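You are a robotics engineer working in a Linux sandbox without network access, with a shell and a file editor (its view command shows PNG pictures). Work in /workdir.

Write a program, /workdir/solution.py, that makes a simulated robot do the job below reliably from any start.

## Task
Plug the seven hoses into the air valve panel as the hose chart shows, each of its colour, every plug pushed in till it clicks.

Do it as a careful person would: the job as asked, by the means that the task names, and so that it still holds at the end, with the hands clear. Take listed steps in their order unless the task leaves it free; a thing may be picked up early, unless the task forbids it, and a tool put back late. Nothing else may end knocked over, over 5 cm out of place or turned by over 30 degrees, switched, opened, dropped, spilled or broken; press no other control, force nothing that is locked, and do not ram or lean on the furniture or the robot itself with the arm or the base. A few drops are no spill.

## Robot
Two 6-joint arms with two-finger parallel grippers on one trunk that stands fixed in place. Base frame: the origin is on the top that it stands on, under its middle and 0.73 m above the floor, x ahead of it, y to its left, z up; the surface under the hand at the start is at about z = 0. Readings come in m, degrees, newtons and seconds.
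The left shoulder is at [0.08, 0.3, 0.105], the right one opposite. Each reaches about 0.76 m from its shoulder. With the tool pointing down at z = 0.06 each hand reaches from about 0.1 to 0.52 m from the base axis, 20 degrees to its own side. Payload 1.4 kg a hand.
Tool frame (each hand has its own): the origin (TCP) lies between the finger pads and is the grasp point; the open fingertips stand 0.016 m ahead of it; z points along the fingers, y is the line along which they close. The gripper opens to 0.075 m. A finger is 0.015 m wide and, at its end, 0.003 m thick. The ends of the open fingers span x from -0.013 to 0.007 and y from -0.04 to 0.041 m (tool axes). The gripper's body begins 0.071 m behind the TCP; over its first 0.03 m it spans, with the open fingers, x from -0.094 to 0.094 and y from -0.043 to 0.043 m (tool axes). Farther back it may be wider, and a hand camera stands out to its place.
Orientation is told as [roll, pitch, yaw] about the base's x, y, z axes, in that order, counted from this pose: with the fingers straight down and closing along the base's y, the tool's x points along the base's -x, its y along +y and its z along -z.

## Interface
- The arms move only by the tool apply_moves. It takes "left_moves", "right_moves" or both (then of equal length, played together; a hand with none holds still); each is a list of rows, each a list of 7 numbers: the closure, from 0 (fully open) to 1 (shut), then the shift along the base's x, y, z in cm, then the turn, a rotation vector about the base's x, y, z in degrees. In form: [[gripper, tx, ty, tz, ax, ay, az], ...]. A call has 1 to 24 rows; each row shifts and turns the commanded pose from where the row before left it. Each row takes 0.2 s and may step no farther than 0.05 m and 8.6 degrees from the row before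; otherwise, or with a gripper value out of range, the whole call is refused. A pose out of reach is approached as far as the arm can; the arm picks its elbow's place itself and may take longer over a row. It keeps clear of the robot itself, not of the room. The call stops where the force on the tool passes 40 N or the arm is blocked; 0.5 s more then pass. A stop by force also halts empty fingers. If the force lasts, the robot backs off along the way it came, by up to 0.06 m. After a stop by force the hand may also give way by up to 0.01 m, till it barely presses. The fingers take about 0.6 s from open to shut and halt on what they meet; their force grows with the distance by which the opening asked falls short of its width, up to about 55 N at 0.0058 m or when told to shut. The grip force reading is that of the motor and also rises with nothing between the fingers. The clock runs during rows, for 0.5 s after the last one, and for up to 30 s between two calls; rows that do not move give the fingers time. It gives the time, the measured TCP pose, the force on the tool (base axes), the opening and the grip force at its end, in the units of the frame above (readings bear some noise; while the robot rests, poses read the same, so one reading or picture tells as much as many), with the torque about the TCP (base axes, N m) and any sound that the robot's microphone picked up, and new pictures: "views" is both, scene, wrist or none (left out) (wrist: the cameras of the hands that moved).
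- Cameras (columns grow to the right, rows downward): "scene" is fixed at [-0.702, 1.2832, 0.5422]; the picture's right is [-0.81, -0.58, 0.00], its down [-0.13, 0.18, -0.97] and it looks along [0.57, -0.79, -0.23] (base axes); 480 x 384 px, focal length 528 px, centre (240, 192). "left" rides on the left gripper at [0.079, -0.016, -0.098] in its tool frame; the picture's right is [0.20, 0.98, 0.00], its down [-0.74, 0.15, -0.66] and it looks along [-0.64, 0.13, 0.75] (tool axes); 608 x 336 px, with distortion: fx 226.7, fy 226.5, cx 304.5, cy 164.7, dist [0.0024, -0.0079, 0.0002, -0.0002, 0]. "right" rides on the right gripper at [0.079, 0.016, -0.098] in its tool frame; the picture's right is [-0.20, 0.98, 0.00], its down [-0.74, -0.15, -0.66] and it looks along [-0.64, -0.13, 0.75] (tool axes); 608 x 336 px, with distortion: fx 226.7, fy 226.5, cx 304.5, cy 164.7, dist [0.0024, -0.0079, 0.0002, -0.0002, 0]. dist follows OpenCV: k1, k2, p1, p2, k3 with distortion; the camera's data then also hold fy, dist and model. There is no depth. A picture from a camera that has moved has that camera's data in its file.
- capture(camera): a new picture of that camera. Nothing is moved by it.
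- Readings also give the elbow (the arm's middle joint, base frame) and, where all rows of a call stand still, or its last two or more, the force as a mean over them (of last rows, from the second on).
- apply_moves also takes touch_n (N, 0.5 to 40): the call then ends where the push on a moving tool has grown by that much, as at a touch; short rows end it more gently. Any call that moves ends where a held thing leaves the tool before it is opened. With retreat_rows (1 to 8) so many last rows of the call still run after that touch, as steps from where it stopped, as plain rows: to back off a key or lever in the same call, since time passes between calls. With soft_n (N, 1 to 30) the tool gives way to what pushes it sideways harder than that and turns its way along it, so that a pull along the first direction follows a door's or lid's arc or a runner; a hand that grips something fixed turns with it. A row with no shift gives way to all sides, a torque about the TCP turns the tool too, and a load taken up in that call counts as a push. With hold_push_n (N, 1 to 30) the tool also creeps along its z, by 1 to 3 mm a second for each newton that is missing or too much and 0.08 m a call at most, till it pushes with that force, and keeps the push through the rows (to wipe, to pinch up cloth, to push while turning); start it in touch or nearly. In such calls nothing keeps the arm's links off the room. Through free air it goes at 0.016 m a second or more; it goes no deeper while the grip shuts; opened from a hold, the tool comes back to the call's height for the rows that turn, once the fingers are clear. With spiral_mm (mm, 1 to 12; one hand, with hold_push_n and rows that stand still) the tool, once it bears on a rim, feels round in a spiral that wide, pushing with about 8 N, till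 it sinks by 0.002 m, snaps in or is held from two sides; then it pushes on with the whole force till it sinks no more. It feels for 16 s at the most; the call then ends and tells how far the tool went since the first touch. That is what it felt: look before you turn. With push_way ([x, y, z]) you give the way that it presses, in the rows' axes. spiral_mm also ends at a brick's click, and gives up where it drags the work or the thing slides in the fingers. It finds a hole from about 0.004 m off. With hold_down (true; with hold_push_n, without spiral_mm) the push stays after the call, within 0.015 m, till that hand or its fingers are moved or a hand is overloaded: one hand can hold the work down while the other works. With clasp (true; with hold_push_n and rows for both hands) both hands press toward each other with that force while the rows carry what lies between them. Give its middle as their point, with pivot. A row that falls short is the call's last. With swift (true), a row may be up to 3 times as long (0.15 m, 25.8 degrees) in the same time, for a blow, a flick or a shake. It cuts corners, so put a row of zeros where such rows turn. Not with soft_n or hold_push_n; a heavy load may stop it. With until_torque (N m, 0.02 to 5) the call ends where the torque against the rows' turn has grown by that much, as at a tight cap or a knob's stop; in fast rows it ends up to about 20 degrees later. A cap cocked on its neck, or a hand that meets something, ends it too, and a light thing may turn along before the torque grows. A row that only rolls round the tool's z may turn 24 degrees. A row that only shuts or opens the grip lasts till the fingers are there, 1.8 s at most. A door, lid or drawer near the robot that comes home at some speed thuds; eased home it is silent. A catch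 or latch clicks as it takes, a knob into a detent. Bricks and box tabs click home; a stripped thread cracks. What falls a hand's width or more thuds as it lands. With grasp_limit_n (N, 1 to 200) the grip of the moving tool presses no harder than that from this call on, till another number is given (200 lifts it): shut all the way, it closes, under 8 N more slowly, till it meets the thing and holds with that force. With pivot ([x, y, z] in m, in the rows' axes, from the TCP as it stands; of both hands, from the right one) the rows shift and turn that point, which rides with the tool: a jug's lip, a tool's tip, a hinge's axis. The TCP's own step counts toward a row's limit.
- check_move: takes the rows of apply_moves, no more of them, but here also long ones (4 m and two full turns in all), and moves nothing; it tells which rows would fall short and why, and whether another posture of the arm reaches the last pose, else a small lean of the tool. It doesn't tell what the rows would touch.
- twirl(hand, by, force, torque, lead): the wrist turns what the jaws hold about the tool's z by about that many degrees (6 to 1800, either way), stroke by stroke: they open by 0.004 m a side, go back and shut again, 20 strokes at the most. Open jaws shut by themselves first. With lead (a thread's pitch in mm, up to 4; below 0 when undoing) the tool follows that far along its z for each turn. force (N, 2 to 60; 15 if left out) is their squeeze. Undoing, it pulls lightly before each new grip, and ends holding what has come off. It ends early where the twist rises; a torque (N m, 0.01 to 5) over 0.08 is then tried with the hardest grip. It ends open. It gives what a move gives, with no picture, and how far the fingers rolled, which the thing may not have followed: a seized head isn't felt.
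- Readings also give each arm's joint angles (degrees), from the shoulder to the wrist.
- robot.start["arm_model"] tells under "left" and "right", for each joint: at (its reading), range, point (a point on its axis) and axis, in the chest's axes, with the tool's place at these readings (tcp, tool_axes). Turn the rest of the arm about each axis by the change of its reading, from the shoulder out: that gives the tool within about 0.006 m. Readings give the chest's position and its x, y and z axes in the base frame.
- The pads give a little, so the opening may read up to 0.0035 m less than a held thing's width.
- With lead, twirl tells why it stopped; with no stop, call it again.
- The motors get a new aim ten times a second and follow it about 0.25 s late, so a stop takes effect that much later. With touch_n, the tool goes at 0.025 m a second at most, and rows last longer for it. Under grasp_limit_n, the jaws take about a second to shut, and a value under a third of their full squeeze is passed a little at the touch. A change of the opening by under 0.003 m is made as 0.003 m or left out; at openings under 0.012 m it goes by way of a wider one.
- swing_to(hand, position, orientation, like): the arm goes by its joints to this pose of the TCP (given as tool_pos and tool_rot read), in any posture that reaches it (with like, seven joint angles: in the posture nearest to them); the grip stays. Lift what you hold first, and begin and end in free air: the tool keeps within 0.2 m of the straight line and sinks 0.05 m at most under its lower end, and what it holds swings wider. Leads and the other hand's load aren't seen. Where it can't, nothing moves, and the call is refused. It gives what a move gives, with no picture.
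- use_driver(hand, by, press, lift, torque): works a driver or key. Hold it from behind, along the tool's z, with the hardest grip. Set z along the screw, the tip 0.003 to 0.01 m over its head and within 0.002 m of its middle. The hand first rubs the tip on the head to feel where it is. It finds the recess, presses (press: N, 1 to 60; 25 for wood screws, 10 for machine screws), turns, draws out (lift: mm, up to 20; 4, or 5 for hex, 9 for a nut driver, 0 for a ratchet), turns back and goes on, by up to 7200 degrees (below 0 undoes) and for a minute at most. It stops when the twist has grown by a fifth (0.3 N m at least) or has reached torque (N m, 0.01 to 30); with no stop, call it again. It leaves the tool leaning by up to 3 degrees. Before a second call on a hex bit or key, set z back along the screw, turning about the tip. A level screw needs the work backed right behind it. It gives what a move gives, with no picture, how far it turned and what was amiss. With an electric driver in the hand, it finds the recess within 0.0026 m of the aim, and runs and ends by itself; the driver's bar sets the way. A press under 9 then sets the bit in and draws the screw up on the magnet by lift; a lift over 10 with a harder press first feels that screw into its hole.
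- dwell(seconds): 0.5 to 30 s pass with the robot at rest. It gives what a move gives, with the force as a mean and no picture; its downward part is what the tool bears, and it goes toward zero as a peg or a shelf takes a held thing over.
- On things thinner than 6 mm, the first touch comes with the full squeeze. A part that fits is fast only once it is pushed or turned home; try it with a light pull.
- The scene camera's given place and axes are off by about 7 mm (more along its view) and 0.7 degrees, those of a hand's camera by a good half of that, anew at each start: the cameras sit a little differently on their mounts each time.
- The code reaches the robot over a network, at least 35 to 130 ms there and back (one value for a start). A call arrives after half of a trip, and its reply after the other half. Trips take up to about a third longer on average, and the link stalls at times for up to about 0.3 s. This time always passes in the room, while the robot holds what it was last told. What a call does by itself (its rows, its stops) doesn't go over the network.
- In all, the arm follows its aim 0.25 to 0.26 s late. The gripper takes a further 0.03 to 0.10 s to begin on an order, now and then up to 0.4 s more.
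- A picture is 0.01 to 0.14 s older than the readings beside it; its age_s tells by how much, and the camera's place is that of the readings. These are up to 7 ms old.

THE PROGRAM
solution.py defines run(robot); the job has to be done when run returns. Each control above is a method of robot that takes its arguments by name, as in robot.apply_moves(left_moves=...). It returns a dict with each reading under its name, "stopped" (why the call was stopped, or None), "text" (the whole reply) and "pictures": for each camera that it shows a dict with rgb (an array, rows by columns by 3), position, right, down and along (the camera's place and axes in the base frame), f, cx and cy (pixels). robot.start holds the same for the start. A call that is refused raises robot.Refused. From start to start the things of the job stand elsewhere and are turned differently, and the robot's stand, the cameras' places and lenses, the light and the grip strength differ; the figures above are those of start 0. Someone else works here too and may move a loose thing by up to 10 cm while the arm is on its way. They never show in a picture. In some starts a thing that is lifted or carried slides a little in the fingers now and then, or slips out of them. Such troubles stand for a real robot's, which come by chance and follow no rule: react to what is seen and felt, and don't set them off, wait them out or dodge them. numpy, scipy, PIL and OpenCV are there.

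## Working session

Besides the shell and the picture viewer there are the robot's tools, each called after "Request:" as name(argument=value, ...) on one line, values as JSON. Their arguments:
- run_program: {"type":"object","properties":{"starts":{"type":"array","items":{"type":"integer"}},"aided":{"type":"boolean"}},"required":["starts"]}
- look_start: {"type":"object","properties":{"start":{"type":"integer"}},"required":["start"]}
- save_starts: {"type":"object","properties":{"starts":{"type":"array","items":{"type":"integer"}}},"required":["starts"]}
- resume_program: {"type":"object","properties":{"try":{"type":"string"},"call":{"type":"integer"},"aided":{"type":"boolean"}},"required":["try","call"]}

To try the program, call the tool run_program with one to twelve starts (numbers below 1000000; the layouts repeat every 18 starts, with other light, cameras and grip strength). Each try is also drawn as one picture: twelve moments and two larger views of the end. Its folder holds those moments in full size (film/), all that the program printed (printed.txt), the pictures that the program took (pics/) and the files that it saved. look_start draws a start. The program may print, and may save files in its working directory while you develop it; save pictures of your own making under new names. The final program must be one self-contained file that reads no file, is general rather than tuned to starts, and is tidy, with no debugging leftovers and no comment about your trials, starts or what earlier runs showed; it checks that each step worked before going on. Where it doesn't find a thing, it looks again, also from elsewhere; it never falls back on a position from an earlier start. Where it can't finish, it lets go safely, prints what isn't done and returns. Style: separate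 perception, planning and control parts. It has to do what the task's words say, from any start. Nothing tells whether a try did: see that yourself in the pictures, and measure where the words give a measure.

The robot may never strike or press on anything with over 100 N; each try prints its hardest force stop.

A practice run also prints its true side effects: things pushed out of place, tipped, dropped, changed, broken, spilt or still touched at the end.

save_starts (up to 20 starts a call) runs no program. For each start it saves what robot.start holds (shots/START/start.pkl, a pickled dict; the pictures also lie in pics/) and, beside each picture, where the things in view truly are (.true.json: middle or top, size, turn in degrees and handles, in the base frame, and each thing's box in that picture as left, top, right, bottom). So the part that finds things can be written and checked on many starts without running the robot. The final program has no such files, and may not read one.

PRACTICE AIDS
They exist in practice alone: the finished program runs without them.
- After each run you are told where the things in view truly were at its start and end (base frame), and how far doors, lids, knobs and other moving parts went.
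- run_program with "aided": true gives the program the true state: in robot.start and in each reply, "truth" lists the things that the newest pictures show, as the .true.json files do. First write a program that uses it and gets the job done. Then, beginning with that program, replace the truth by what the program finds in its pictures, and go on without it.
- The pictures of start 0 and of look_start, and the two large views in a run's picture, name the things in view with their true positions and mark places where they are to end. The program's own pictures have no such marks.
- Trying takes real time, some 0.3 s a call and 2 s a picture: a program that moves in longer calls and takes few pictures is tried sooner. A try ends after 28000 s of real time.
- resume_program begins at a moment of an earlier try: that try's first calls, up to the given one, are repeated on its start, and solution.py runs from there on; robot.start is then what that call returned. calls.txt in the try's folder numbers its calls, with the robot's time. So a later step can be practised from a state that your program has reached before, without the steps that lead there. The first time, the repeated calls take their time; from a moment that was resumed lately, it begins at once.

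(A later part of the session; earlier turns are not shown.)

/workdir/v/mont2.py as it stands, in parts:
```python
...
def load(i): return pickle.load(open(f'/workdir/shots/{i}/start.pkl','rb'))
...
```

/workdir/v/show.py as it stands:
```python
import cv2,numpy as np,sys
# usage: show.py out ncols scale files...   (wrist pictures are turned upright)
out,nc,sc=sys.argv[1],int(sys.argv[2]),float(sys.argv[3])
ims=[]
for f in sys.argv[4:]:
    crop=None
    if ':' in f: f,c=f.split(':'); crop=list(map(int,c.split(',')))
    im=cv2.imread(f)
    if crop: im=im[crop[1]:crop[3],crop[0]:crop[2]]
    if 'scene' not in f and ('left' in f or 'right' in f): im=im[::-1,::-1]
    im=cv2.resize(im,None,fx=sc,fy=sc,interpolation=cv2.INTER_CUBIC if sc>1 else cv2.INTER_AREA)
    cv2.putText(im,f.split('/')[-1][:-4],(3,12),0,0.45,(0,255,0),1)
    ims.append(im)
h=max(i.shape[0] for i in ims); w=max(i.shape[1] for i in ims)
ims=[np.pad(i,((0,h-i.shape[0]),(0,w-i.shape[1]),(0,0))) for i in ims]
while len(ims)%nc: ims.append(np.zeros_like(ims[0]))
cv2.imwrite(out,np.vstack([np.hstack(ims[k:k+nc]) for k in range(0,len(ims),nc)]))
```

Request:
run_program(starts=[2,20], aided=true)

```text
start 2: the program ran to its end; ended at 83 s after 40 calls; force stops 0; side effects: none; picture: runs/004_start2/film.png
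truly, at the start (base frame, m): blue air hose middle [0.168, 0.238, 0.003]; blue hose plug middle [0.15, 0.158, 0.006], turned 160.0 degrees; blue hose plug middle [0.195, 0.161, 0.006], turned 164.0 degrees; blue air hose middle [0.213, -0.31, 0.003]; blue hose plug middle [0.209, -0.228, 0.006], turned 150.0 degrees; blue hose plug middle [0.253, -0.239, 0.006], turned 138.0 degrees; blue air hose middle [0.33, -0.332, 0.003]; blue hose plug middle [0.309, -0.253, 0.006], turned 162.0 degrees; blue hose plug middle [0.354, -0.254, 0.006], turned 150.0 degrees; yellow air hose middle [0.277, 0.346, 0.003]; yellow hose plug middle [0.281, 0.24, 0.006], turned 162.0 degrees; yellow hose plug middle [0.324, 0.251, 0.006], turned 170.0 degrees; yellow air hose middle [0.393, -0.353, 0.003]; yellow hose plug middle [0.399, -0.247, 0.006], turned 136.0 degrees; yellow hose plug middle [0.442, -0.259, 0.006], turned 138.0 degrees; red air hose middle [0.456, 0.354, 0.003]
truly, at the end (base frame, m): blue air hose middle [0.168, 0.238, 0.003]; blue hose plug middle [0.15, 0.158, 0.006], turned 160.0 degrees; blue hose plug middle [0.195, 0.161, 0.006], turned 164.0 degrees; blue air hose middle [0.213, -0.31, 0.003]; blue hose plug middle [0.209, -0.228, 0.006], turned 150.0 degrees; blue hose plug middle [0.253, -0.239, 0.006], turned 138.0 degrees; blue air hose middle [0.33, -0.332, 0.003]; blue hose plug middle [0.309, -0.253, 0.006], turned 162.0 degrees; blue hose plug middle [0.354, -0.254, 0.006], turned 150.0 degrees; yellow air hose middle [0.277, 0.346, 0.003]; yellow hose plug middle [0.281, 0.24, 0.006], turned 162.0 degrees; yellow hose plug middle [0.324, 0.251, 0.006], turned 170.0 degrees; yellow air hose middle [0.393, -0.353, 0.003]; yellow hose plug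 middle [0.399, -0.247, 0.006], turned 136.0 degrees; yellow hose plug middle [0.442, -0.259, 0.006], turned 138.0 degrees; red air hose middle [0.456, 0.354, 0.003]
 -0.8] F [-2.8, -1.9, -3.0] w 0.075 q [41.4, 12.4, 0.0, 73.7, 72.8, 83.2, -18.4]
v2 right t 50.2 real 4.3 err [2.3 2.3 8.3] [ 1.2 -0.4  0.4] F [-0.2, -1.1, 0.9] w 0.075 q [49.7, 15.9, 0.0, 88.7, 58.3, 111.3, 52.5]
v3 right t 52.5 real 4.8 err [  2.   -1.8 -11.3] [-1.5  0.5 -1.3] F [-0.3, -0.5, -2.0] w 0.075 q [58.2, 14.5, 0.0, 85.6, 60.0, 97.6, 17.9]
s0 right t 53.8 real 2.6 err [-0.7 -0.1 -7.5] [-1.   0.3 -0.8] F [-2.1, -0.7, -1.6] w 0.075 q [57.9, 14.6, 0.0, 84.7, 60.2, 97.3, 17.2]
s1 right t 54.9 real 2.4 err [ 2.7  0.9 -7.1] [-0.9  0.2 -0.6] F [0.0, -0.3, -0.5] w 0.075 q [58.2, 14.5, 0.0, 84.8, 60.1, 97.3, 17.3]
s2 right t 56.1 real 2.4 err [ 1.4 -2.3 -5.6] [-0.7  0.2 -0.2] F [-0.2, -2.2, -1.2] w 0.075 q [58.5, 14.5, 0.0, 84.4, 60.3, 97.3, 17.3]
s3 right t 57.3 real 2.8 err [ 1.8  2.1 -5.5] [-0.7  0.2 -0.3] F [0.3, 0.6, -0.6] w 0.075 q [58.4, 14.5, 0.0, 84.4, 60.3, 97.3, 17.3]
v4 right t 59.5 real 4.3 err [-1.6 -0.3  1. ] [-0.5 -0.5 -1.2] F [-3.5, -2.0, -3.1] w 0.075 q [31.3, 13.4, 0.0, 75.5, 70.0, 71.2, -41.1]
v5 right t 61.1 real 3.4 err [5.9 3.4 8.3] [ 1.4 -1.6  0.5] F [1.3, 0.2, 1.4] w 0.075 q [36.5, 13.3, 0.0, 75.6, 73.6, 82.5, -24.9]
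v6 right t 64.1 real 4.5 err [1.9 2.5 6. ] [ 1.3 -0.2  0.5] F [-0.2, -1.1, 1.4] w 0.075 q [55.2, 11.8, 0.0, 91.5, 62.3, 111.7, 58.3]
v7 right t 65.5 real 2.7 err [-0.5  1.4  0.9] [ 0.4  1.  -0.7] F [0.9, 1.5, 1.2] w 0.075 q [59.7, 11.5, 0.0, 94.0, 56.4, 118.9, 56.6]
s0 right t 66.7 real 2.2 err [-2.9  1.4  1.1] [ 0.3  0.7 -0.4] F [0.0, 0.9, 0.2] w 0.075 q [59.5, 11.6, 0.0, 94.0, 55.9, 119.0, 55.8]
s1 right t 67.9 real 2.3 err [0.4 2.4 1.3] [ 0.3  0.7 -0.1] F [1.1, 1.5, 1.1] w 0.075 q [59.7, 11.5, 0.0, 94.0, 55.9, 119.0, 55.8]
s2 right t 69.0 real 2.2 err [-1.2 -1.5  1.2] [0.3 0.6 0.2] F [-0.8, -1.5, -0.5] w 0.075 q [60.1, 11.6, 0.0, 94.0, 56.0, 119.1, 55.9]
s3 right t 70.2 real 2.4 err [-0.7  3.   1.3] [0.3 0.6 0.1] F [0.5, 2.1, 1.2] w 0.075 q [60.0, 11.5, 0.0, 94.0, 55.9, 119.1, 55.8]
v8 right t 73.2 real 5.0 err [-2.1  0.1  1.3] [ 0.1 -0.5 -1. ] F [-2.6, 0.6, 0.1] w 0.075 q [29.0, -1.2, 0.0, 115.5, 26.3, 67.1, -25.8]
v9 right t 76.7 real 5.7 err [-2.9 -1.4 -0.2] [-0.1  1.   0.1] F [0.7, -3.6, -0.9] w 0.075 q [77.1, 23.4, 0.0, 83.2, 80.5, 133.3, 99.7]
v10 right t 79.5 real 4.7 err [-4.3 -1.8 -0.4] [-0.1 -0.2 -0.7] F [-2.4, -2.9, -1.8] w 0.075 q [60.7, 20.0, 0.0, 82.6, 56.4, 99.9, 23.8]
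home right t 82.5 real 4.2 err [0.8 0.3 1.2] [-0.3 -0.7 -0.8] F [-4.5, 0.1, -1.8] w 0.075 q [0.7, 24.9, 0.0, 74.1, 81.1, 89.7, 1.7]

start 20: the program ran to its end; ended at 84 s after 40 calls; force stops 0; side effects: none; picture: runs/004_start20/film.png
truly, at the start (base frame, m): blue air hose middle [0.168, 0.238, 0.003]; blue hose plug middle [0.195, 0.161, 0.006], turned 164.0 degrees; blue air hose middle [0.213, -0.31, 0.003]; blue air hose middle [0.33, -0.332, 0.003]; blue hose plug middle [0.309, -0.253, 0.006], turned 162.0 degrees; blue hose plug middle [0.354, -0.254, 0.006], turned 150.0 degrees; yellow air hose middle [0.277, 0.346, 0.003]; yellow hose plug middle [0.281, 0.24, 0.006], turned 162.0 degrees; yellow hose plug middle [0.324, 0.251, 0.006], turned 170.0 degrees; yellow air hose middle [0.393, -0.353, 0.003]; yellow hose plug middle [0.399, -0.247, 0.006], turned 136.0 degrees; yellow hose plug middle [0.442, -0.259, 0.006], turned 138.0 degrees; red air hose middle [0.456, 0.354, 0.003]; red hose plug middle [0.422, 0.269, 0.006], turned 147.0 degrees; red hose plug middle [0.466, 0.263, 0.006], turned 151.0 degrees; red air hose middle [0.566, 0.288, 0.003]
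truly, at the end (base frame, m): blue air hose middle [0.168, 0.238, 0.003]; blue hose plug middle [0.195, 0.161, 0.006], turned 164.0 degrees; blue air hose middle [0.213, -0.31, 0.003]; blue hose plug middle [0.209, -0.228, 0.006], turned 150.0 degrees; blue hose plug middle [0.253, -0.239, 0.006], turned 138.0 degrees; blue air hose middle [0.33, -0.332, 0.003]; blue hose plug middle [0.309, -0.253, 0.006], turned 162.0 degrees; blue hose plug middle [0.354, -0.254, 0.006], turned 150.0 degrees; yellow air hose middle [0.277, 0.346, 0.003]; yellow hose plug middle [0.281, 0.24, 0.006], turned 162.0 degrees; yellow hose plug middle [0.324, 0.251, 0.006], turned 170.0 degrees; yellow air hose middle [0.393, -0.353, 0.003]; yellow hose plug middle [0.399, -0.247, 0.006], turned 136.0 degrees; yellow hose plug middle [0.442, -0.259, 0.006], turned 138.0 degrees; red air hose middle [0.456, 0.354, 0.003]; red air hose middle [0.566, 0.288, 0.003]
4, -2.9] w 0.0749 q [41.3, 12.4, 0.0, 74.2, 72.2, 83.1, -18.4]
v2 right t 50.8 real 5.5 err [0.9 2.8 6.5] [ 1.2 -0.5  0.5] F [0.1, -0.4, 0.5] w 0.0749 q [50.0, 15.8, 0.0, 89.2, 57.9, 111.5, 52.6]
v3 right t 53.3 real 4.2 err [  2.4  -0.8 -12.8] [-1.5  0.3 -1.4] F [0.7, -0.9, -2.4] w 0.0749 q [58.2, 14.6, 0.0, 85.8, 59.6, 97.8, 18.0]
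s0 right t 54.5 real 2.5 err [-0.2  0.3 -9.4] [-1.1  0.1 -0.8] F [-0.5, -0.5, -1.1] w 0.0749 q [58.0, 14.7, 0.0, 85.1, 59.7, 97.5, 17.2]
s1 right t 55.7 real 2.2 err [ 3.3  1.3 -8.9] [-1.   0.1 -0.5] F [1.1, 0.8, -1.2] w 0.0749 q [58.3, 14.6, 0.0, 85.1, 59.7, 97.5, 17.3]
s2 right t 57.0 real 2.8 err [ 2.  -1.8 -6.9] [-0.8 -0.  -0.3] F [0.4, -1.8, -2.0] w 0.0749 q [58.6, 14.6, 0.0, 84.6, 59.9, 97.6, 17.3]
s3 right t 58.2 real 3.0 err [ 2.1  3.1 -6.7] [-0.7 -0.1 -0.3] F [0.6, 1.0, -0.3] w 0.0749 q [58.5, 14.6, 0.0, 84.6, 59.9, 97.5, 17.3]
v4 right t 60.5 real 3.7 err [-3.1  1.3 -2.7] [-0.3 -0.5 -1.1] F [-4.7, -1.2, -1.4] w 0.0749 q [31.5, 13.0, 0.0, 76.8, 69.0, 71.2, -40.8]
v5 right t 62.1 real 2.9 err [3.9 3.8 3.5] [ 1.4 -1.4  0.5] F [1.8, 1.0, 1.4] w 0.0749 q [36.6, 12.8, 0.0, 77.3, 72.5, 82.3, -24.7]
v6 right t 65.1 real 4.3 err [2.2 4.7 6.7] [ 1.5 -0.4  0.5] F [0.2, -1.0, 0.2] w 0.0749 q [55.5, 11.9, 0.0, 91.2, 62.3, 111.8, 58.5]
v7 right t 66.5 real 2.7 err [ 0.4  1.3 -0. ] [ 0.3  1.2 -0.8] F [1.5, 2.7, 1.5] w 0.0749 q [59.5, 11.7, 0.0, 94.0, 56.3, 118.8, 56.4]
s0 right t 67.8 real 2.4 err [-1.5  1.4  0.2] [ 0.2  0.8 -0.3] F [0.4, 0.9, 1.3] w 0.0749 q [59.2, 11.7, 0.0, 94.0, 55.7, 118.8, 55.5]
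s1 right t 69.0 real 2.6 err [ 1.3  1.6 -0.5] [0.1 0.9 0. ] F [1.6, 2.9, 0.9] w 0.0749 q [59.5, 11.7, 0.0, 94.2, 55.7, 118.8, 55.5]
s2 right t 70.2 real 2.8 err [ 0.  -1.9 -0.4] [0.1 0.8 0.2] F [-0.7, -1.6, -0.1] w 0.0749 q [59.8, 11.7, 0.0, 94.1, 55.7, 119.0, 55.6]
s3 right t 71.5 real 2.5 err [ 0.1  2.9 -0.4] [0.1 0.8 0.2] F [1.0, 1.5, 0.8] w 0.0749 q [59.8, 11.7, 0.0, 94.2, 55.7, 119.0, 55.6]
v8 right t 74.5 real 5.1 err [-2.9  1.1 -2. ] [-0.  -0.1 -1.1] F [-2.9, -1.1, -1.2] w 0.0749 q [29.2, -0.9, 0.0, 115.7, 26.1, 67.3, -25.6]
v9 right t 77.9 real 6.4 err [-3.4 -1.5 -1.5] [0.1 0.9 0.3] F [-0.1, -3.2, -1.9] w 0.0749 q [77.2, 23.1, 0.0, 83.9, 79.7, 133.4, 99.5]
v10 right t 80.8 real 4.6 err [-3.2 -1.1 -0.2] [-0.1 -0.6 -0.6] F [-1.7, -2.3, -1.8] w 0.0749 q [60.8, 20.1, 0.0, 82.6, 56.2, 100.3, 23.6]
home right t 83.8 real 3.4 err [-1.4  0.9  0.5] [-0.2 -0.8 -0.8] F [-5.5, -0.8, -1.8] w 0.0749 q [0.7, 24.2, 0.0, 75.0, 80.7, 89.6, 1.7]
```

```bash
cd /workdir; P=runs/004_start2/pics; ls $P/*.png | wc -l; python3 v/show.py v/a.png 3 0.8 $(ls $P/*_left.png | sed -n '2p;3p;4p;5p;10p;11p;12p;13p;18p') $(ls $P/*_right.png | sed -n '2p;3p;4p;5p;10p;11p;18p;19p;20p')
```

```text
41
```

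View /workdir/v/a.png

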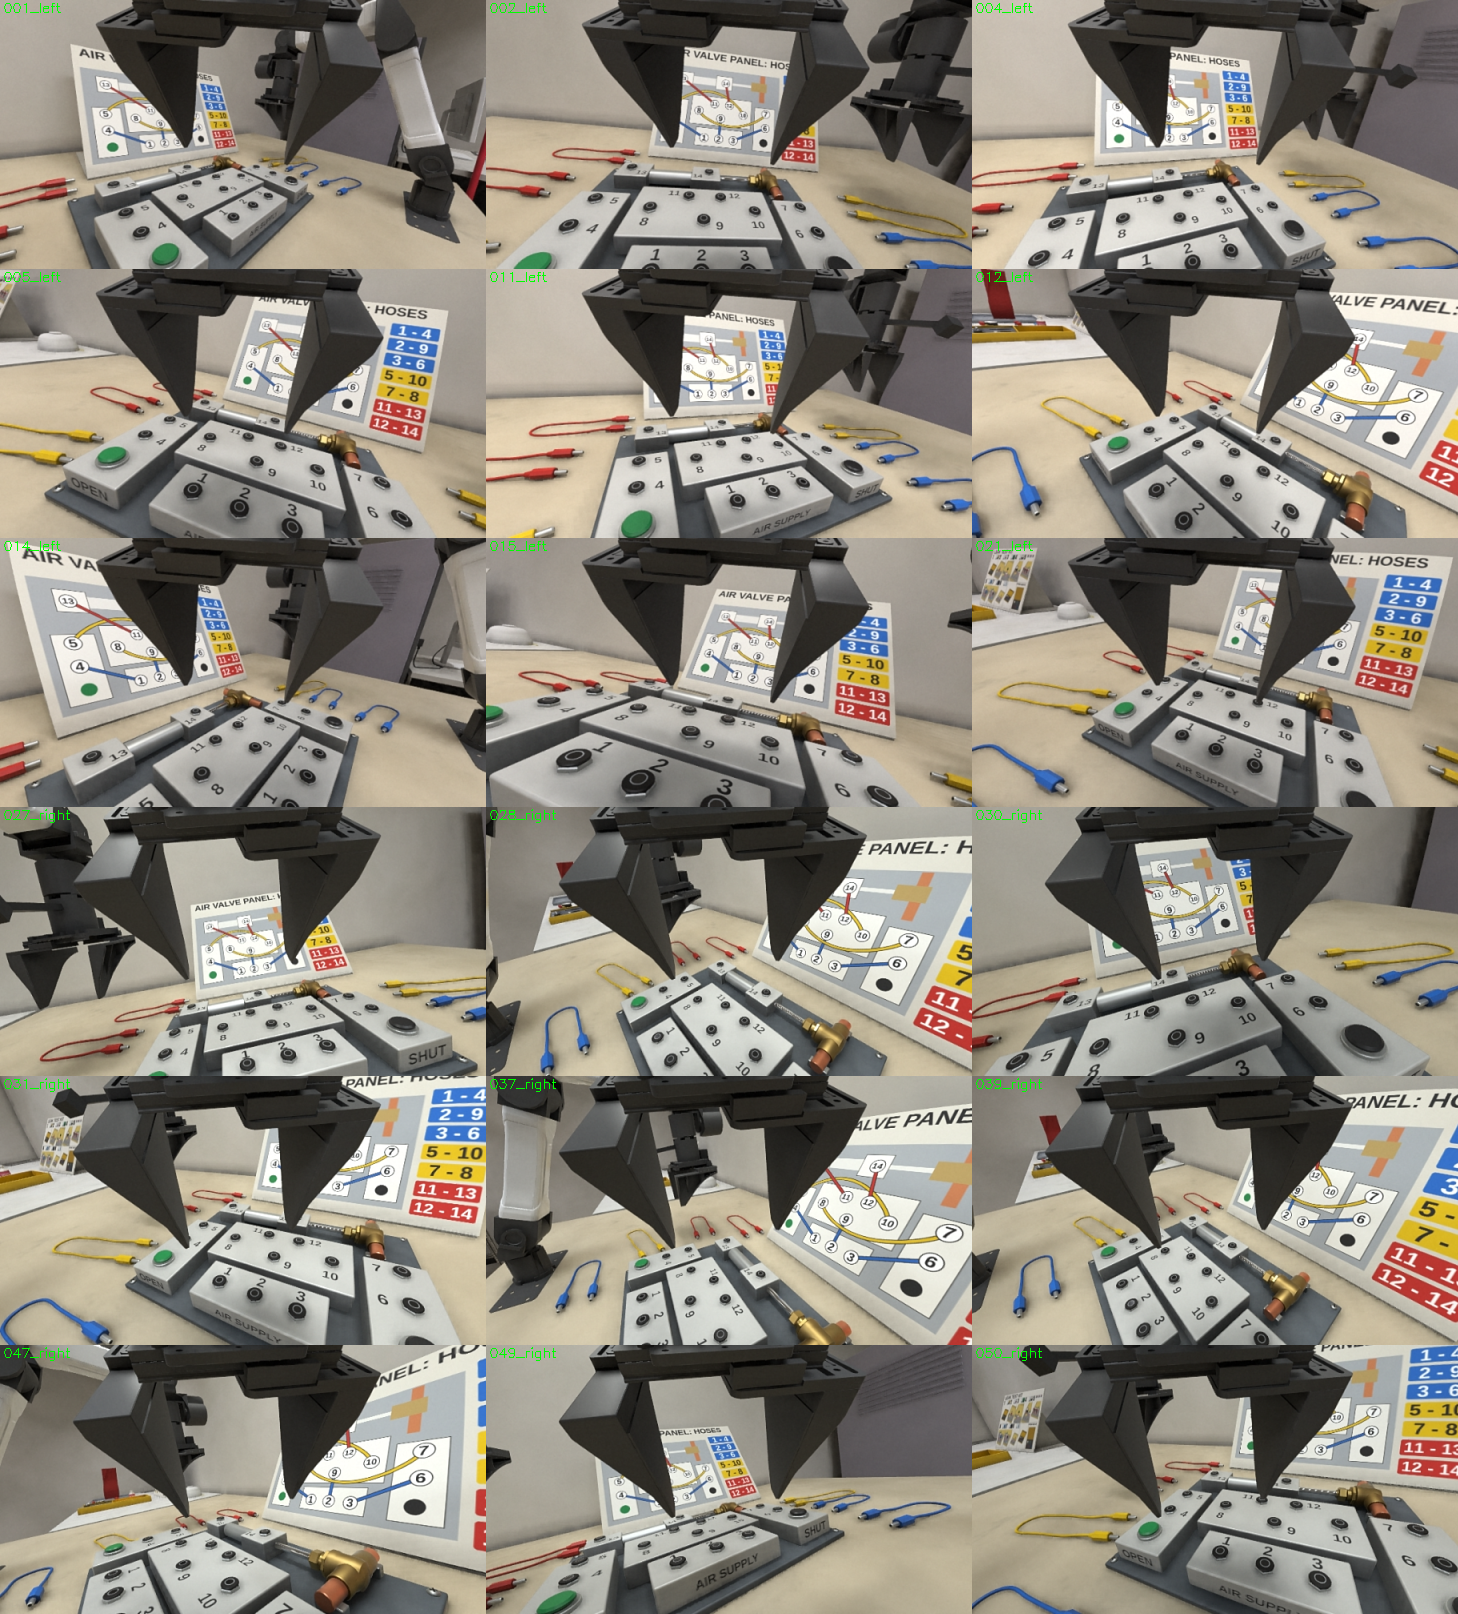

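```bash
cd /workdir; cat > dev/cam.py <<'E'
import numpy as np, cv2
class Cam:
    def __init__(s,P):
        s.rgb=P['rgb']; s.c=np.array(P['position'],float)
        u,_,vt=np.linalg.svd(np.column_stack([P['right'],P['down'],P['along']])); s.R=u@vt
        s.f=np.array([P['f'],P.get('fy',P['f'])]); s.pp=np.array([P['cx'],P['cy']]); s.k=np.array(P.get('dist',np.zeros(5)),float)
    def proj(s,X):
        v=(np.asarray(X)-s.c)@s.R; z=np.maximum(v[...,2],1e-4); x=v[...,0]/z; y=v[...,1]/z; r=np.minimum(x*x+y*y,4); k=s.k
        g=1+k[0]*r+k[1]*r*r+k[4]*r**3
        return np.stack([x*g+2*k[2]*x*y+k[3]*(r+2*x*x),y*g+k[2]*(r+2*y*y)+2*k[3]*x*y],-1)*s.f+s.pp
    def ray(s,uv):
        d=(np.asarray(uv,float)-s.pp)/s.f; x,y=d[...,0],d[...,1]; k=s.k
        for _ in range(5):
            r=x*x+y*y; g=1+k[0]*r+k[1]*r*r+k[4]*r**3
            x,y=(d[...,0]-2*k[2]*x*y-k[3]*(r+2*x*x))/g,(d[...,1]-k[2]*(r+2*y*y)-2*k[3]*x*y)/g
        return np.stack([x,y,np.ones_like(x)],-1)@s.R.T
    def onz(s,uv,z):
        r=s.ray(uv); return s.c+r*((z-s.c[2])/r[...,2])[...,None]
    def ortho(s,z,x0,x1,y0,y1,res):
        X,Y=np.meshgrid(np.arange(x1,x0,-res),np.arange(y1,y0,-res),indexing='ij')
        uv=s.proj(np.stack([X,Y,np.full_like(X,z)],-1)).astype(np.float32)
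        return cv2.remap(np.ascontiguousarray(s.rgb),uv[...,0],uv[...,1],cv2.INTER_CUBIC)
E
cat > v/t.py <<'E'
import sys; sys.path.insert(0,'dev')
from base import *; from kin import *; from cam import *
s=pickle.load(open('shots/2/start.pkl','rb'))
o=Cam(s['pictures']['scene']).ortho(0.03,0.2,0.52,-0.2,0.22,0.0004)
for x in np.arange(0.2,0.52,0.05): cv2.putText(o,'%.2f'%x,(0,int((0.52-x)/0.0004)),0,0.5,(255,0,0),1)
for y in np.arange(-0.2,0.22,0.05): cv2.putText(o,'|%.2f'%y,(int((0.22-y)/0.0004),12),0,0.5,(255,0,0),1)
cv2.imwrite('v/a.png',o[...,::-1])
E
python3 v/t.py
```

```text
(no output)
```

View /workdir/v/a.png

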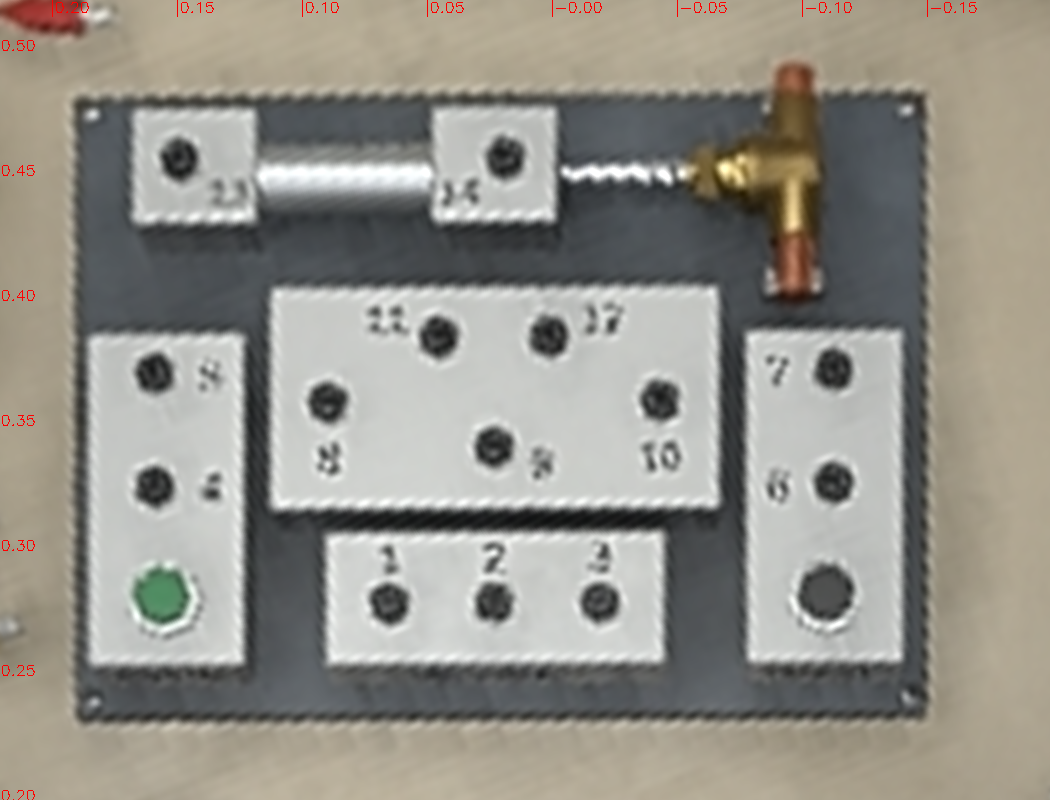

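```bash
cd /workdir; P=runs/003_start2/pics; Q=runs/004_start2/pics; python3 v/show.py v/a.png 3 4.5 $P/004_left.png:0,10,160,90 $P/008_left.png:130,60,290,140 $Q/015_left.png:380,10,540,90 $P/004_left.png:390,80,550,170 $P/008_left.png:390,80,550,160 $P/003_left.png:420,50,580,130 $P/015_left.png:340,0,500,110 $P/004_left.png:260,20,420,150 $P/003_left.png:230,180,390,260
```

```text
(no output)
```

View /workdir/v/a.png

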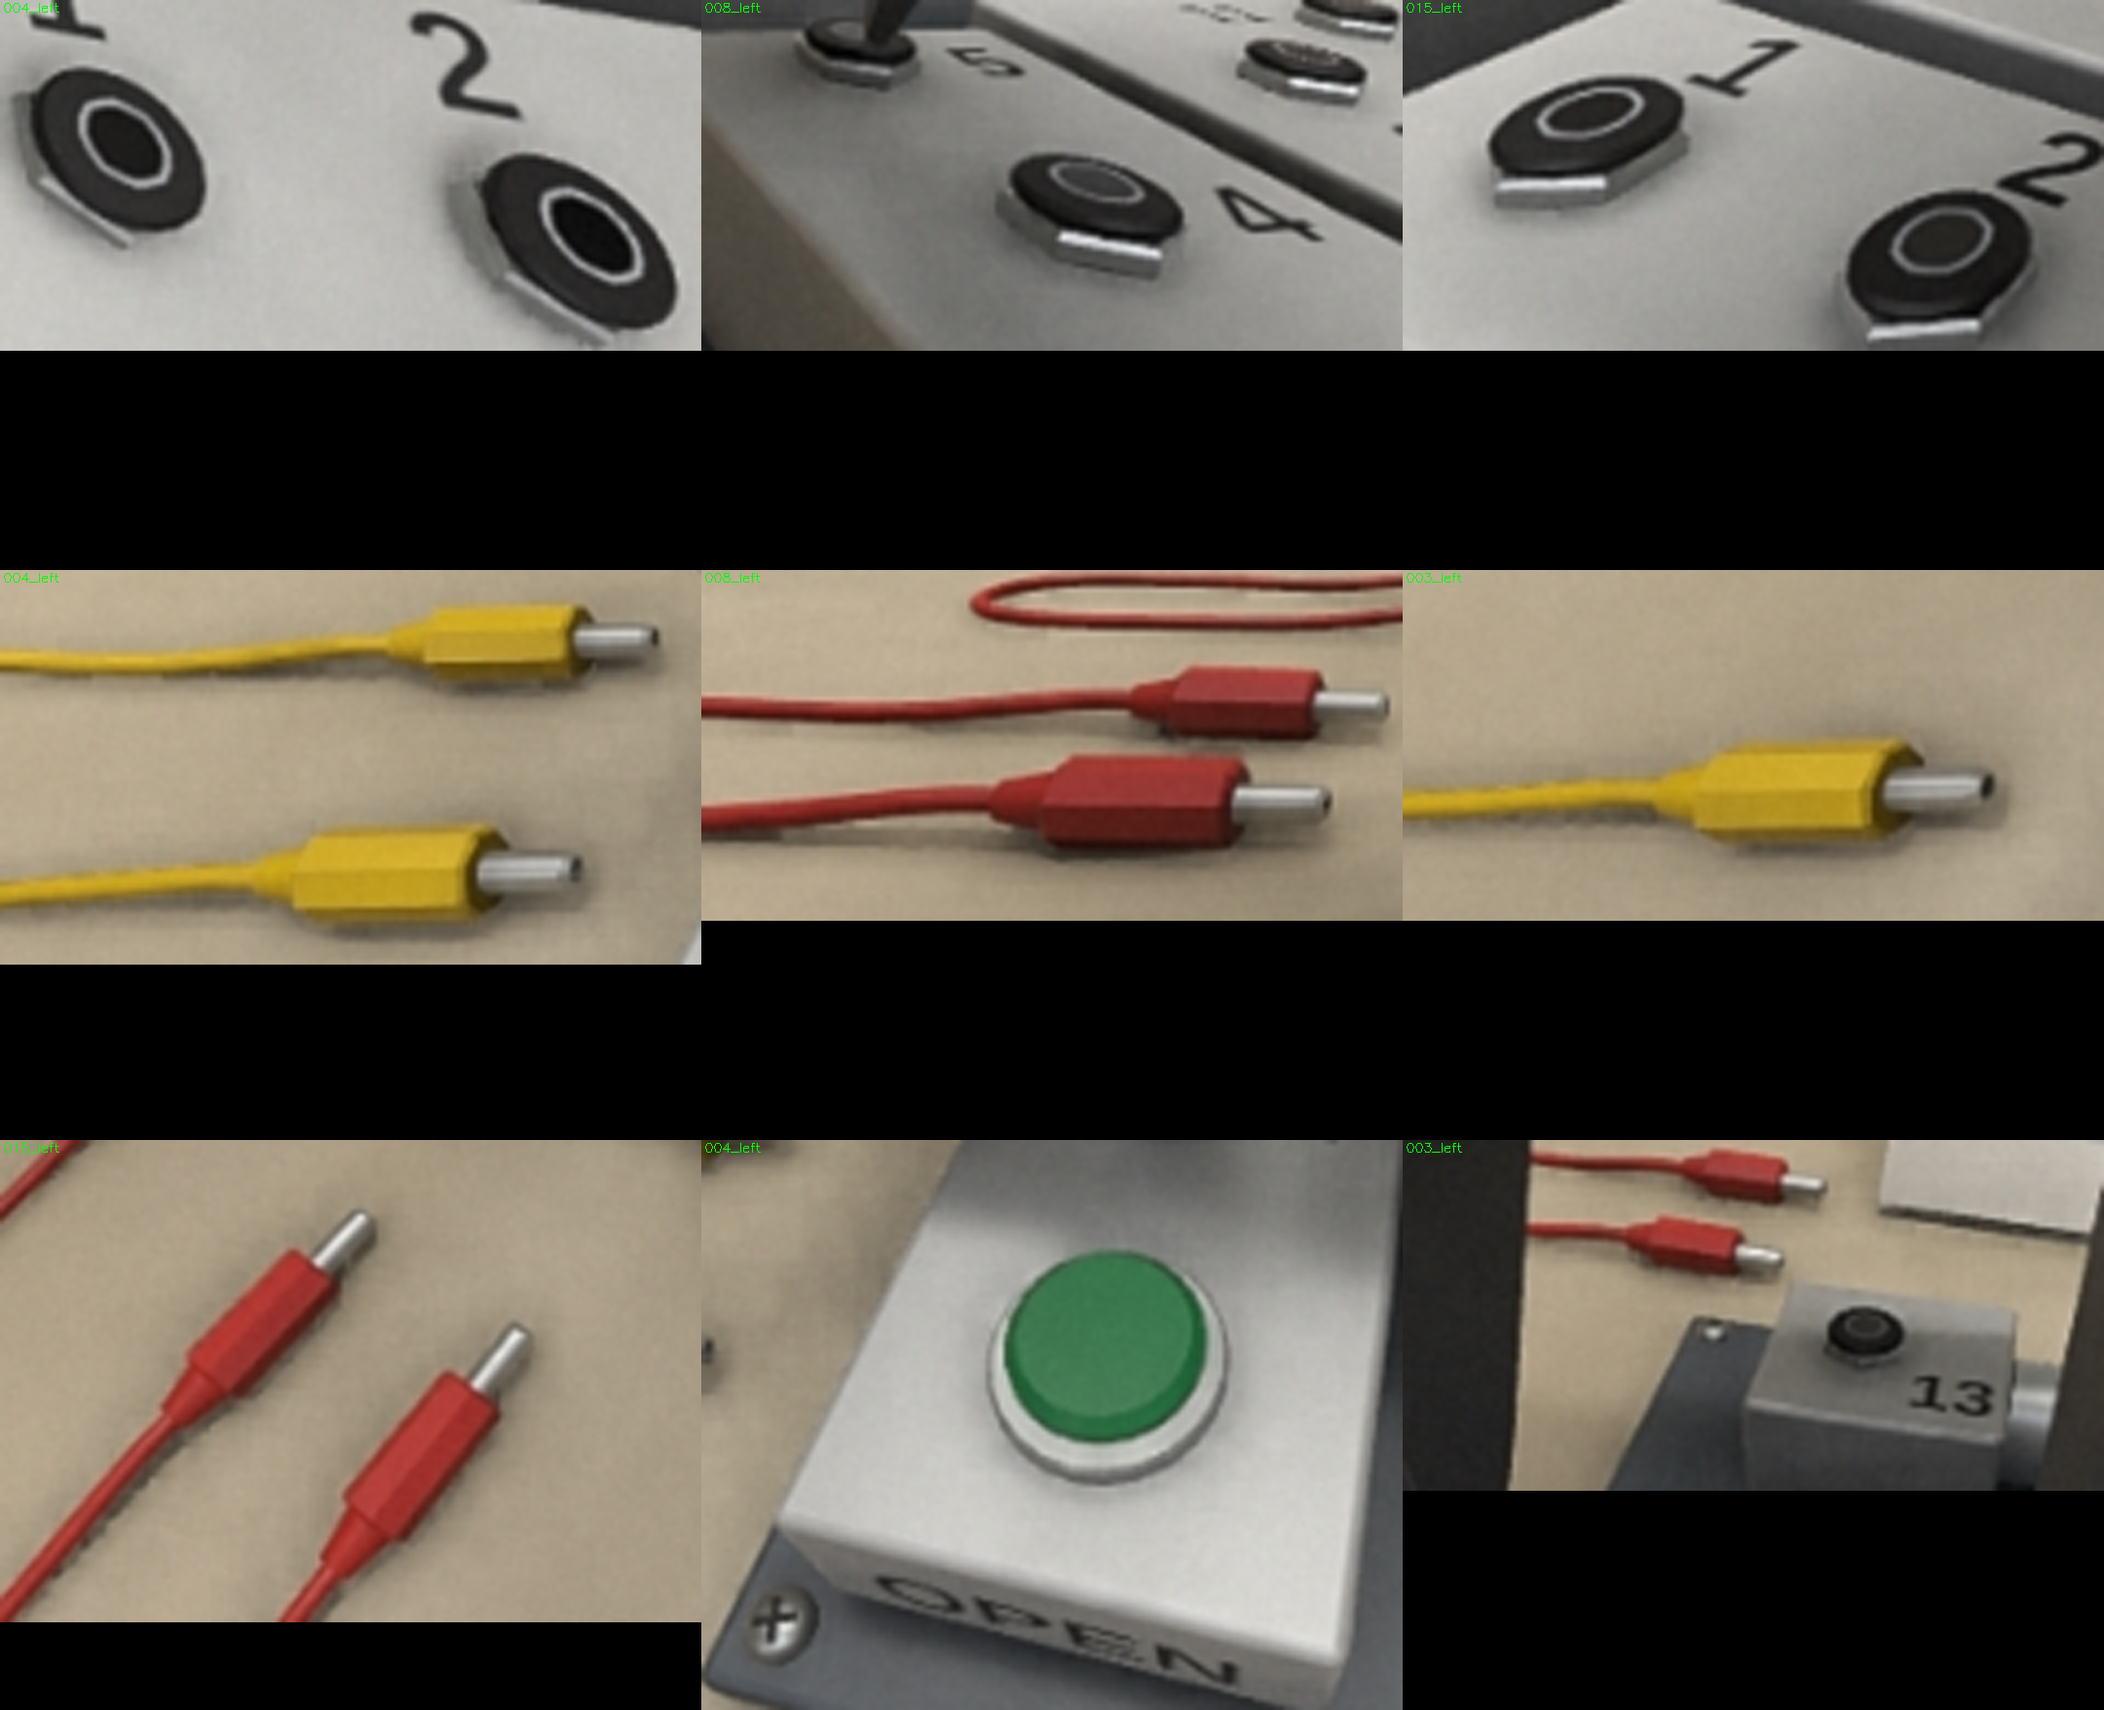

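```bash
cd /workdir; cat > dev/ba.py <<'E'
import sys; sys.path.insert(0,'dev')
from base import *; from kin import *; from cam import *
from scipy.optimize import least_squares
S0={1:(-85,42),2:(-85,0),3:(-85,-42),4:(-38,136),5:(7.6,136),6:(-38,-136),7:(7.6,-136),8:(-4.4,66.6),9:(-23,0),10:(-4.4,-66.6),11:(21.4,22.2),12:(21.4,-22.2),13:(93,126),14:(93,-4.4)}
S=np.array([[*S0[i],33] for i in range(1,15)])/1000
def blobs(rgb):
    g=cv2.GaussianBlur(rgb.astype(np.float32).max(2),(0,0),0.6)
    out=[]
    for ks in (15,41):
        bg=cv2.morphologyEx(g,cv2.MORPH_CLOSE,cv2.getStructuringElement(cv2.MORPH_ELLIPSE,(ks,ks)))
        m=(g<0.55*bg).astype(np.uint8)
        for c in cv2.findContours(m,cv2.RETR_EXTERNAL,cv2.CHAIN_APPROX_NONE)[0]:
            a=cv2.contourArea(c)
            if a<12 or len(c)<8: continue
            (x,y),(w,h),an=cv2.fitEllipse(c)
            if not 0.88<a/(np.pi*w*h/4)<1.1 or a/cv2.contourArea(cv2.convexHull(c))<0.88 or h>4*w: continue
            if c[:,0].min()<1 or c[:,0,0].max()>606: continue
            if any(np.hypot(x-o[0],y-o[1])<3 for o in out): continue
            out.append((x,y,h+1))
    return np.array(out).reshape(-1,3)
def moved(cam,d):
    import copy; c=copy.copy(cam); c.c=cam.c+d[:3]; c.R=Rot.from_rotvec(d[3:]).as_matrix()@cam.R; return c
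def match(cam,X):
    B=blobs(cam.rgb); best=(0,)
    uv=cam.proj(X); z=((X-cam.c)@cam.R)[:,2]; sz=0.016*226/z
    for i in range(len(X)):
        for b in B:
            if np.hypot(*(b[:2]-uv[i]))>45 or not 0.6<b[2]/sz[i]<1.9: continue
            r1=(X[i]-cam.c); r2=cam.ray(b[:2]); ax=np.cross(r2/np.linalg.norm(r2),r1/np.linalg.norm(r1))
            d=np.r_[0,0,0,ax]
            for tol in (10,6,3):
                D=np.linalg.norm(moved(cam,d).proj(X)[:,None]-B[None,:,:2],axis=2)+100*(np.abs(np.log(B[None,:,2]/sz[:,None]/1.1))>0.5)
                j=D.argmin(1); ok=D.min(1)<tol
                if ok.sum()<4: break
                d=least_squares(lambda d:np.r_[(moved(cam,d).proj(X[ok])-B[j[ok],:2]).ravel(),d[:3]/0.01,d[3:]/0.06],d,loss='soft_l1').x
            else:
                if ok.sum()>best[0]: best=(ok.sum(),d,np.where(ok)[0],B[j[ok],:2])
    return best
if __name__=='__main__':
    V=[]
    for run in ('runs/004_start2','runs/004_start20'):
        for tag,r in pickle.load(open(run+'/log.pkl','rb')):
            for h,P in r['pictures'].items():
                cam=Cam(P); m=match(cam,S+[0.364,0.023,0])
                if m[0]>=6:
                    V.append((run,tag,h,r,cam,m))
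                    print(run[-2:],tag,h,m[0],np.round(m[1][:3]*1000,1),np.round(np.degrees(m[1][3:]),1))
    pickle.dump(V,open('v/V.pkl','wb'))
E
time python3 dev/ba.py | head -42
```

```text
t2 v0 left 10 [-15.7  -0.6  -3.6] [ 0.3 -1.1  2. ]
t2 v1 left 10 [-13.1  -8.5  -8.8] [-0.8 -2.2  1.5]
t2 v2 left 10 [-14.7  -7.8  -7.4] [-0.5 -1.7  1.8]
t2 v3 left 13 [-10.4 -11.4  -8.1] [-0.5 -2.4  1.2]
t2 s0 left 12 [-10.1 -11.4  -7.7] [-0.5 -2.4  1.4]
t2 s1 left 11 [ -8.7 -11.4  -7.8] [-0.4 -2.3  1.6]
t2 s2 left 13 [-10.  -10.8  -8.9] [-0.5 -2.4  1.3]
t2 s3 left 11 [ -8.6 -10.2  -8.3] [-0.5 -2.3  1.5]
t2 v4 left 12 [-14.9  -6.3  -6.7] [-0.2 -1.8  1.5]
t2 v5 left 9 [ -4.5 -10.9  -7.9] [-0.2 -2.6  1.5]
t2 v6 left 8 [-16.9  -2.   -4.5] [ 0.6 -1.4  1.8]Traceback (most recent call last):
  File "/workdir/dev/ba.py", line 44, in <module>
    cam=Cam(P); m=match(cam,S+[0.364,0.023,0])
                  ~~~~~^^^^^^^^^^^^^^^^^^^^^^^
  File "/workdir/dev/ba.py", line 24, in match
    B=blobs(cam.rgb); best=(0,)
  File "/workdir/dev/ba.py", line 16, in blobs
    if not 0.88<a/(np.pi*w*h/4)<1.1 or a/cv2.contourArea(cv2.convexHull(c))<0.88 or h>4*w: continue
                ~^^~~~~~~~~~~~~
ZeroDivisionError: float division by zero

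real	0m2.729s
user	0m2.432s
sys	0m0.210s
```

```bash
cd /workdir; sed -i 's/if not 0.88<a/if w<1 or not 0.88<a/' dev/ba.py; python3 dev/ba.py > v/o.txt; wc -l v/o.txt; grep -v " s[0-3] " v/o.txt | awk 'NR%2==0'; cat > dev/ba2.py <<'E'
import sys; sys.path.insert(0,'dev')
from ba import *
from scipy.sparse import lil_matrix
V=pickle.load(open('v/V.pkl','rb'))
X0=S+[0.364,0.023,0]
def res(x):
    X=X0+x[:42].reshape(14,3); out=[]
    for k,v in enumerate(V):
        d=x[42+6*k:48+6*k]; m=v[5]
        out+= [(moved(v[4],d).proj(X[m[2]])-m[3]).ravel()/0.3,d[:3]/0.01,d[3:]/0.06]
    return np.concatenate(out)
x=np.r_[np.zeros(42),np.concatenate([v[5][1] for v in V])]
sp=lil_matrix((len(res(x)),len(x))); i=0
for k,v in enumerate(V):
    n=2*len(v[5][2])+6; sp[i:i+n,:42]=1; sp[i:i+n,42+6*k:48+6*k]=1; i+=n
o=least_squares(res,x,jac_sparsity=sp,loss='soft_l1',x_scale=0.001,max_nfev=60)
X=X0+o.x[:42].reshape(14,3); print(np.median(np.abs(o.fun))*0.3)
# to panel frame
c=X.mean(0); n=np.linalg.svd(X[:12]-X[:12].mean(0))[2][2]; n*=np.sign(n[2])
v=(X[3]+X[4]+X[7]-X[5]-X[6]-X[9]); v-=n*(v@n); v/=np.linalg.norm(v); u=np.cross(v,n)
print(c,n,v); print(np.round((X-X[8])@np.column_stack([u,v,n])*1000,1))
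E
time python3 dev/ba2.py
```

```text
71 v/o.txt
t2 v1 left 10 [-13.1  -8.5  -8.8] [-0.8 -2.2  1.5]
t2 v3 left 13 [-10.4 -11.4  -8.1] [-0.5 -2.4  1.2]
t2 v5 left 9 [ -4.5 -10.9  -7.9] [-0.2 -2.6  1.5]
t2 v7 left 7 [ -7.3 -10.4  -7.4] [-0.9 -1.8  1.5]
t2 v9 left 13 [-14.7  -8.1  -6.5] [-0.4 -2.   1.5]
t2 v0 right 8 [-8.   4.7 -6.9] [ 0.6 -0.3 -0.5]
t2 v2 right 8 [-5.3  4.1 -6.6] [ 0.4 -0.8 -0.9]
t2 v4 right 10 [-6.6  5.2 -4.5] [ 0.3 -0.6 -0.8]
t2 v6 right 12 [-5.8  4.5 -6.6] [ 0.4 -0.7 -1. ]
t2 v8 right 8 [-5.8  4.2 -3.1] [ 0.2 -0.4 -0.6]
20 v0 left 8 [-6.2 -1.3 -2.5] [-0.3 -0.8  2.1]
20 v2 left 10 [-5.6 -3.9 -7.8] [-1.2 -1.9  2.1]
20 v4 left 11 [-6.2 -3.3 -6.5] [-0.9 -1.9  1.9]
20 v6 left 10 [-7.2 -3.3 -4.1] [-0.1 -1.   1.9]
20 v8 left 12 [ -5.7  -2.8 -10.8] [-0.6 -3.3  1.4]
20 v10 left 9 [-7.2 -1.3 -2.4] [-0.  -0.4  1.7]
20 v1 right 9 [-8.2  7.4 -5. ] [ 0.9 -0.4 -0.4]
20 v3 right 9 [-7.9  9.2 -8.2] [ 0.6 -0.7 -0.7]
20 v5 right 8 [-6.8  7.5 -4.1] [ 0.6 -0.3 -0.3]
20 v7 right 9 [-5.4  7.6 -7.4] [ 0.8 -1.1 -0.4]
0.0763390129053505
[0.36158148 0.02966925 0.03443746] [2.74790610e-02 7.53881782e-04 9.99622095e-01] [ 0.01157937  0.99993238 -0.00107243]
[[-6.320e+01  4.250e+01 -2.000e-01]
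 [-6.320e+01 -2.000e-01  1.000e-01]
 [-6.310e+01 -4.280e+01 -0.000e+00]
 [-1.520e+01  1.377e+02 -0.000e+00]
 [ 3.100e+01  1.379e+02  0.000e+00]
 [-1.500e+01 -1.371e+02 -1.000e-01]
 [ 3.070e+01 -1.371e+02  1.000e-01]
 [ 1.850e+01  6.730e+01 -1.000e-01]
 [ 0.000e+00  0.000e+00  0.000e+00]
 [ 1.860e+01 -6.720e+01 -2.000e-01]
 [ 4.480e+01  2.250e+01 -1.000e-01]
 [ 4.480e+01 -2.230e+01 -1.000e-01]
 [ 1.176e+02  1.279e+02  0.000e+00]
 [ 1.173e+02 -5.000e+00 -3.000e-01]]
real	0m10.449s
user	0m10.523s
sys	0m0.092s
```

```bash
cd /workdir; cat > dev/ba3.py <<'E'
import sys; sys.path.insert(0,'dev')
from ba import *
V=pickle.load(open('v/V.pkl','rb'))
S1={1:(-82,42),2:(-82,0),3:(-82,-42),4:(-35,135),5:(10,135),6:(-35,-135),7:(10,-135),8:(-2,66),9:(-20,0),10:(-2,-66),11:(24,22),12:(24,-22),13:(95,125),14:(95,-5)}
X=np.array([[*S1[i],0] for i in range(1,15)])/1000
cams=[]
for v in V:
    m=v[5]; c=moved(v[4],m[1]); c.c=c.c-[0.364,0.023,0.033]
    o=least_squares(lambda d:(moved(c,d).proj(X[m[2]])-m[3]).ravel(),np.zeros(6),loss='soft_l1',f_scale=0.3)
    cams.append(moved(c,o.x))
pickle.dump(cams,open('v/cams.pkl','wb'))
res=0.0004
def mos(z,sel=None):
    st=[]
    for c in cams:
        if c.c[2]<0.1: continue
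        rgb=c.rgb.copy(); 
        g=cv2.GaussianBlur(rgb,(0,0),3).max(2)<85; g[:120]=0; 
        cc=copy.copy(c); cc.rgb=np.dstack([rgb,np.full(rgb.shape[:2],255,np.uint8)]); cc.rgb[125:,130:480,3]=0
        o=cc.ortho(z,-0.14,0.14,-0.19,0.19,res).astype(np.float32); o[o[...,3]<250]=np.nan; st.append(o[...,:3])
    return np.nan_to_num(np.nanmedian(st,0)).astype(np.uint8)
import copy,warnings; warnings.simplefilter('ignore')
# sharpness of top face / plate / table outline against assumed height
if __name__=='__main__':
    o=mos(-0.0033); cv2.imwrite('v/a.png',o[...,::-1])
    g=o.mean(2)
    def edges(p,a0):
        d=np.abs(np.gradient(p)); return [round(a0-res*1000*i,1) for i in range(2,len(p)-2) if d[i]>6 and d[i]==d[max(0,i-5):i+6].max()]
    for u in (-100,-60,35,112): print('u',u,edges(g[int((140-u)/0.4)-3:int((140-u)/0.4)+4].mean(0),190))
    for v in (155,55,-55,-155,140,-18): print('v',v,edges(g[:,int((190-v)/0.4)-3:int((190-v)/0.4)+4].mean(1),140))
E
time python3 dev/ba3.py
```

```text
u -100 [175.6, 161.6, 100.0, 66.8, -66.8, -99.2]
u -60 [186.8, 184.4, 171.2, 168.8, 162.4, 99.6, 67.2, 45.6, 40.8, 1.6, -3.2, -38.0, -43.2, -66.8, -99.2]
u 35 [144.8, 88.8, 46.0, 37.6, 28.8, 25.6, 15.2, -17.2, -29.2, -35.2, -40.4, -44.0, -50.0, -89.2, -120.8, -147.6]
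u 112 [169.6, 143.6, 136.0, 133.6, 123.6, 93.6, 28.0, 24.8, -24.4, -126.4]
v 155 [133.6, 94.8, -104.8]
v 55 [75.6, 70.8, 70.4, 44.8, -43.6, -53.2, -105.6, -130.8]
v -55 [99.2, 90.4, 84.0, 78.4, 45.2, -43.6, -53.2, -105.6, -131.6]
v -155 [-105.2, -108.0]
v 140 [71.2, 26.4, 13.6, 7.6, -22.4, -30.4, -33.2, -38.8, -62.8, -87.6, -91.2, -105.6, -109.6, -114.0, -122.0, -129.2]
v -18 [71.2, 45.2, 36.8, 24.0, 17.6, -20.0, -31.2, -43.6, -53.2, -98.4, -105.6, -110.0, -114.0, -118.0, -123.6, -127.6, -132.0]
real	0m13.536s
user	0m10.454s
sys	0m3.693s
```

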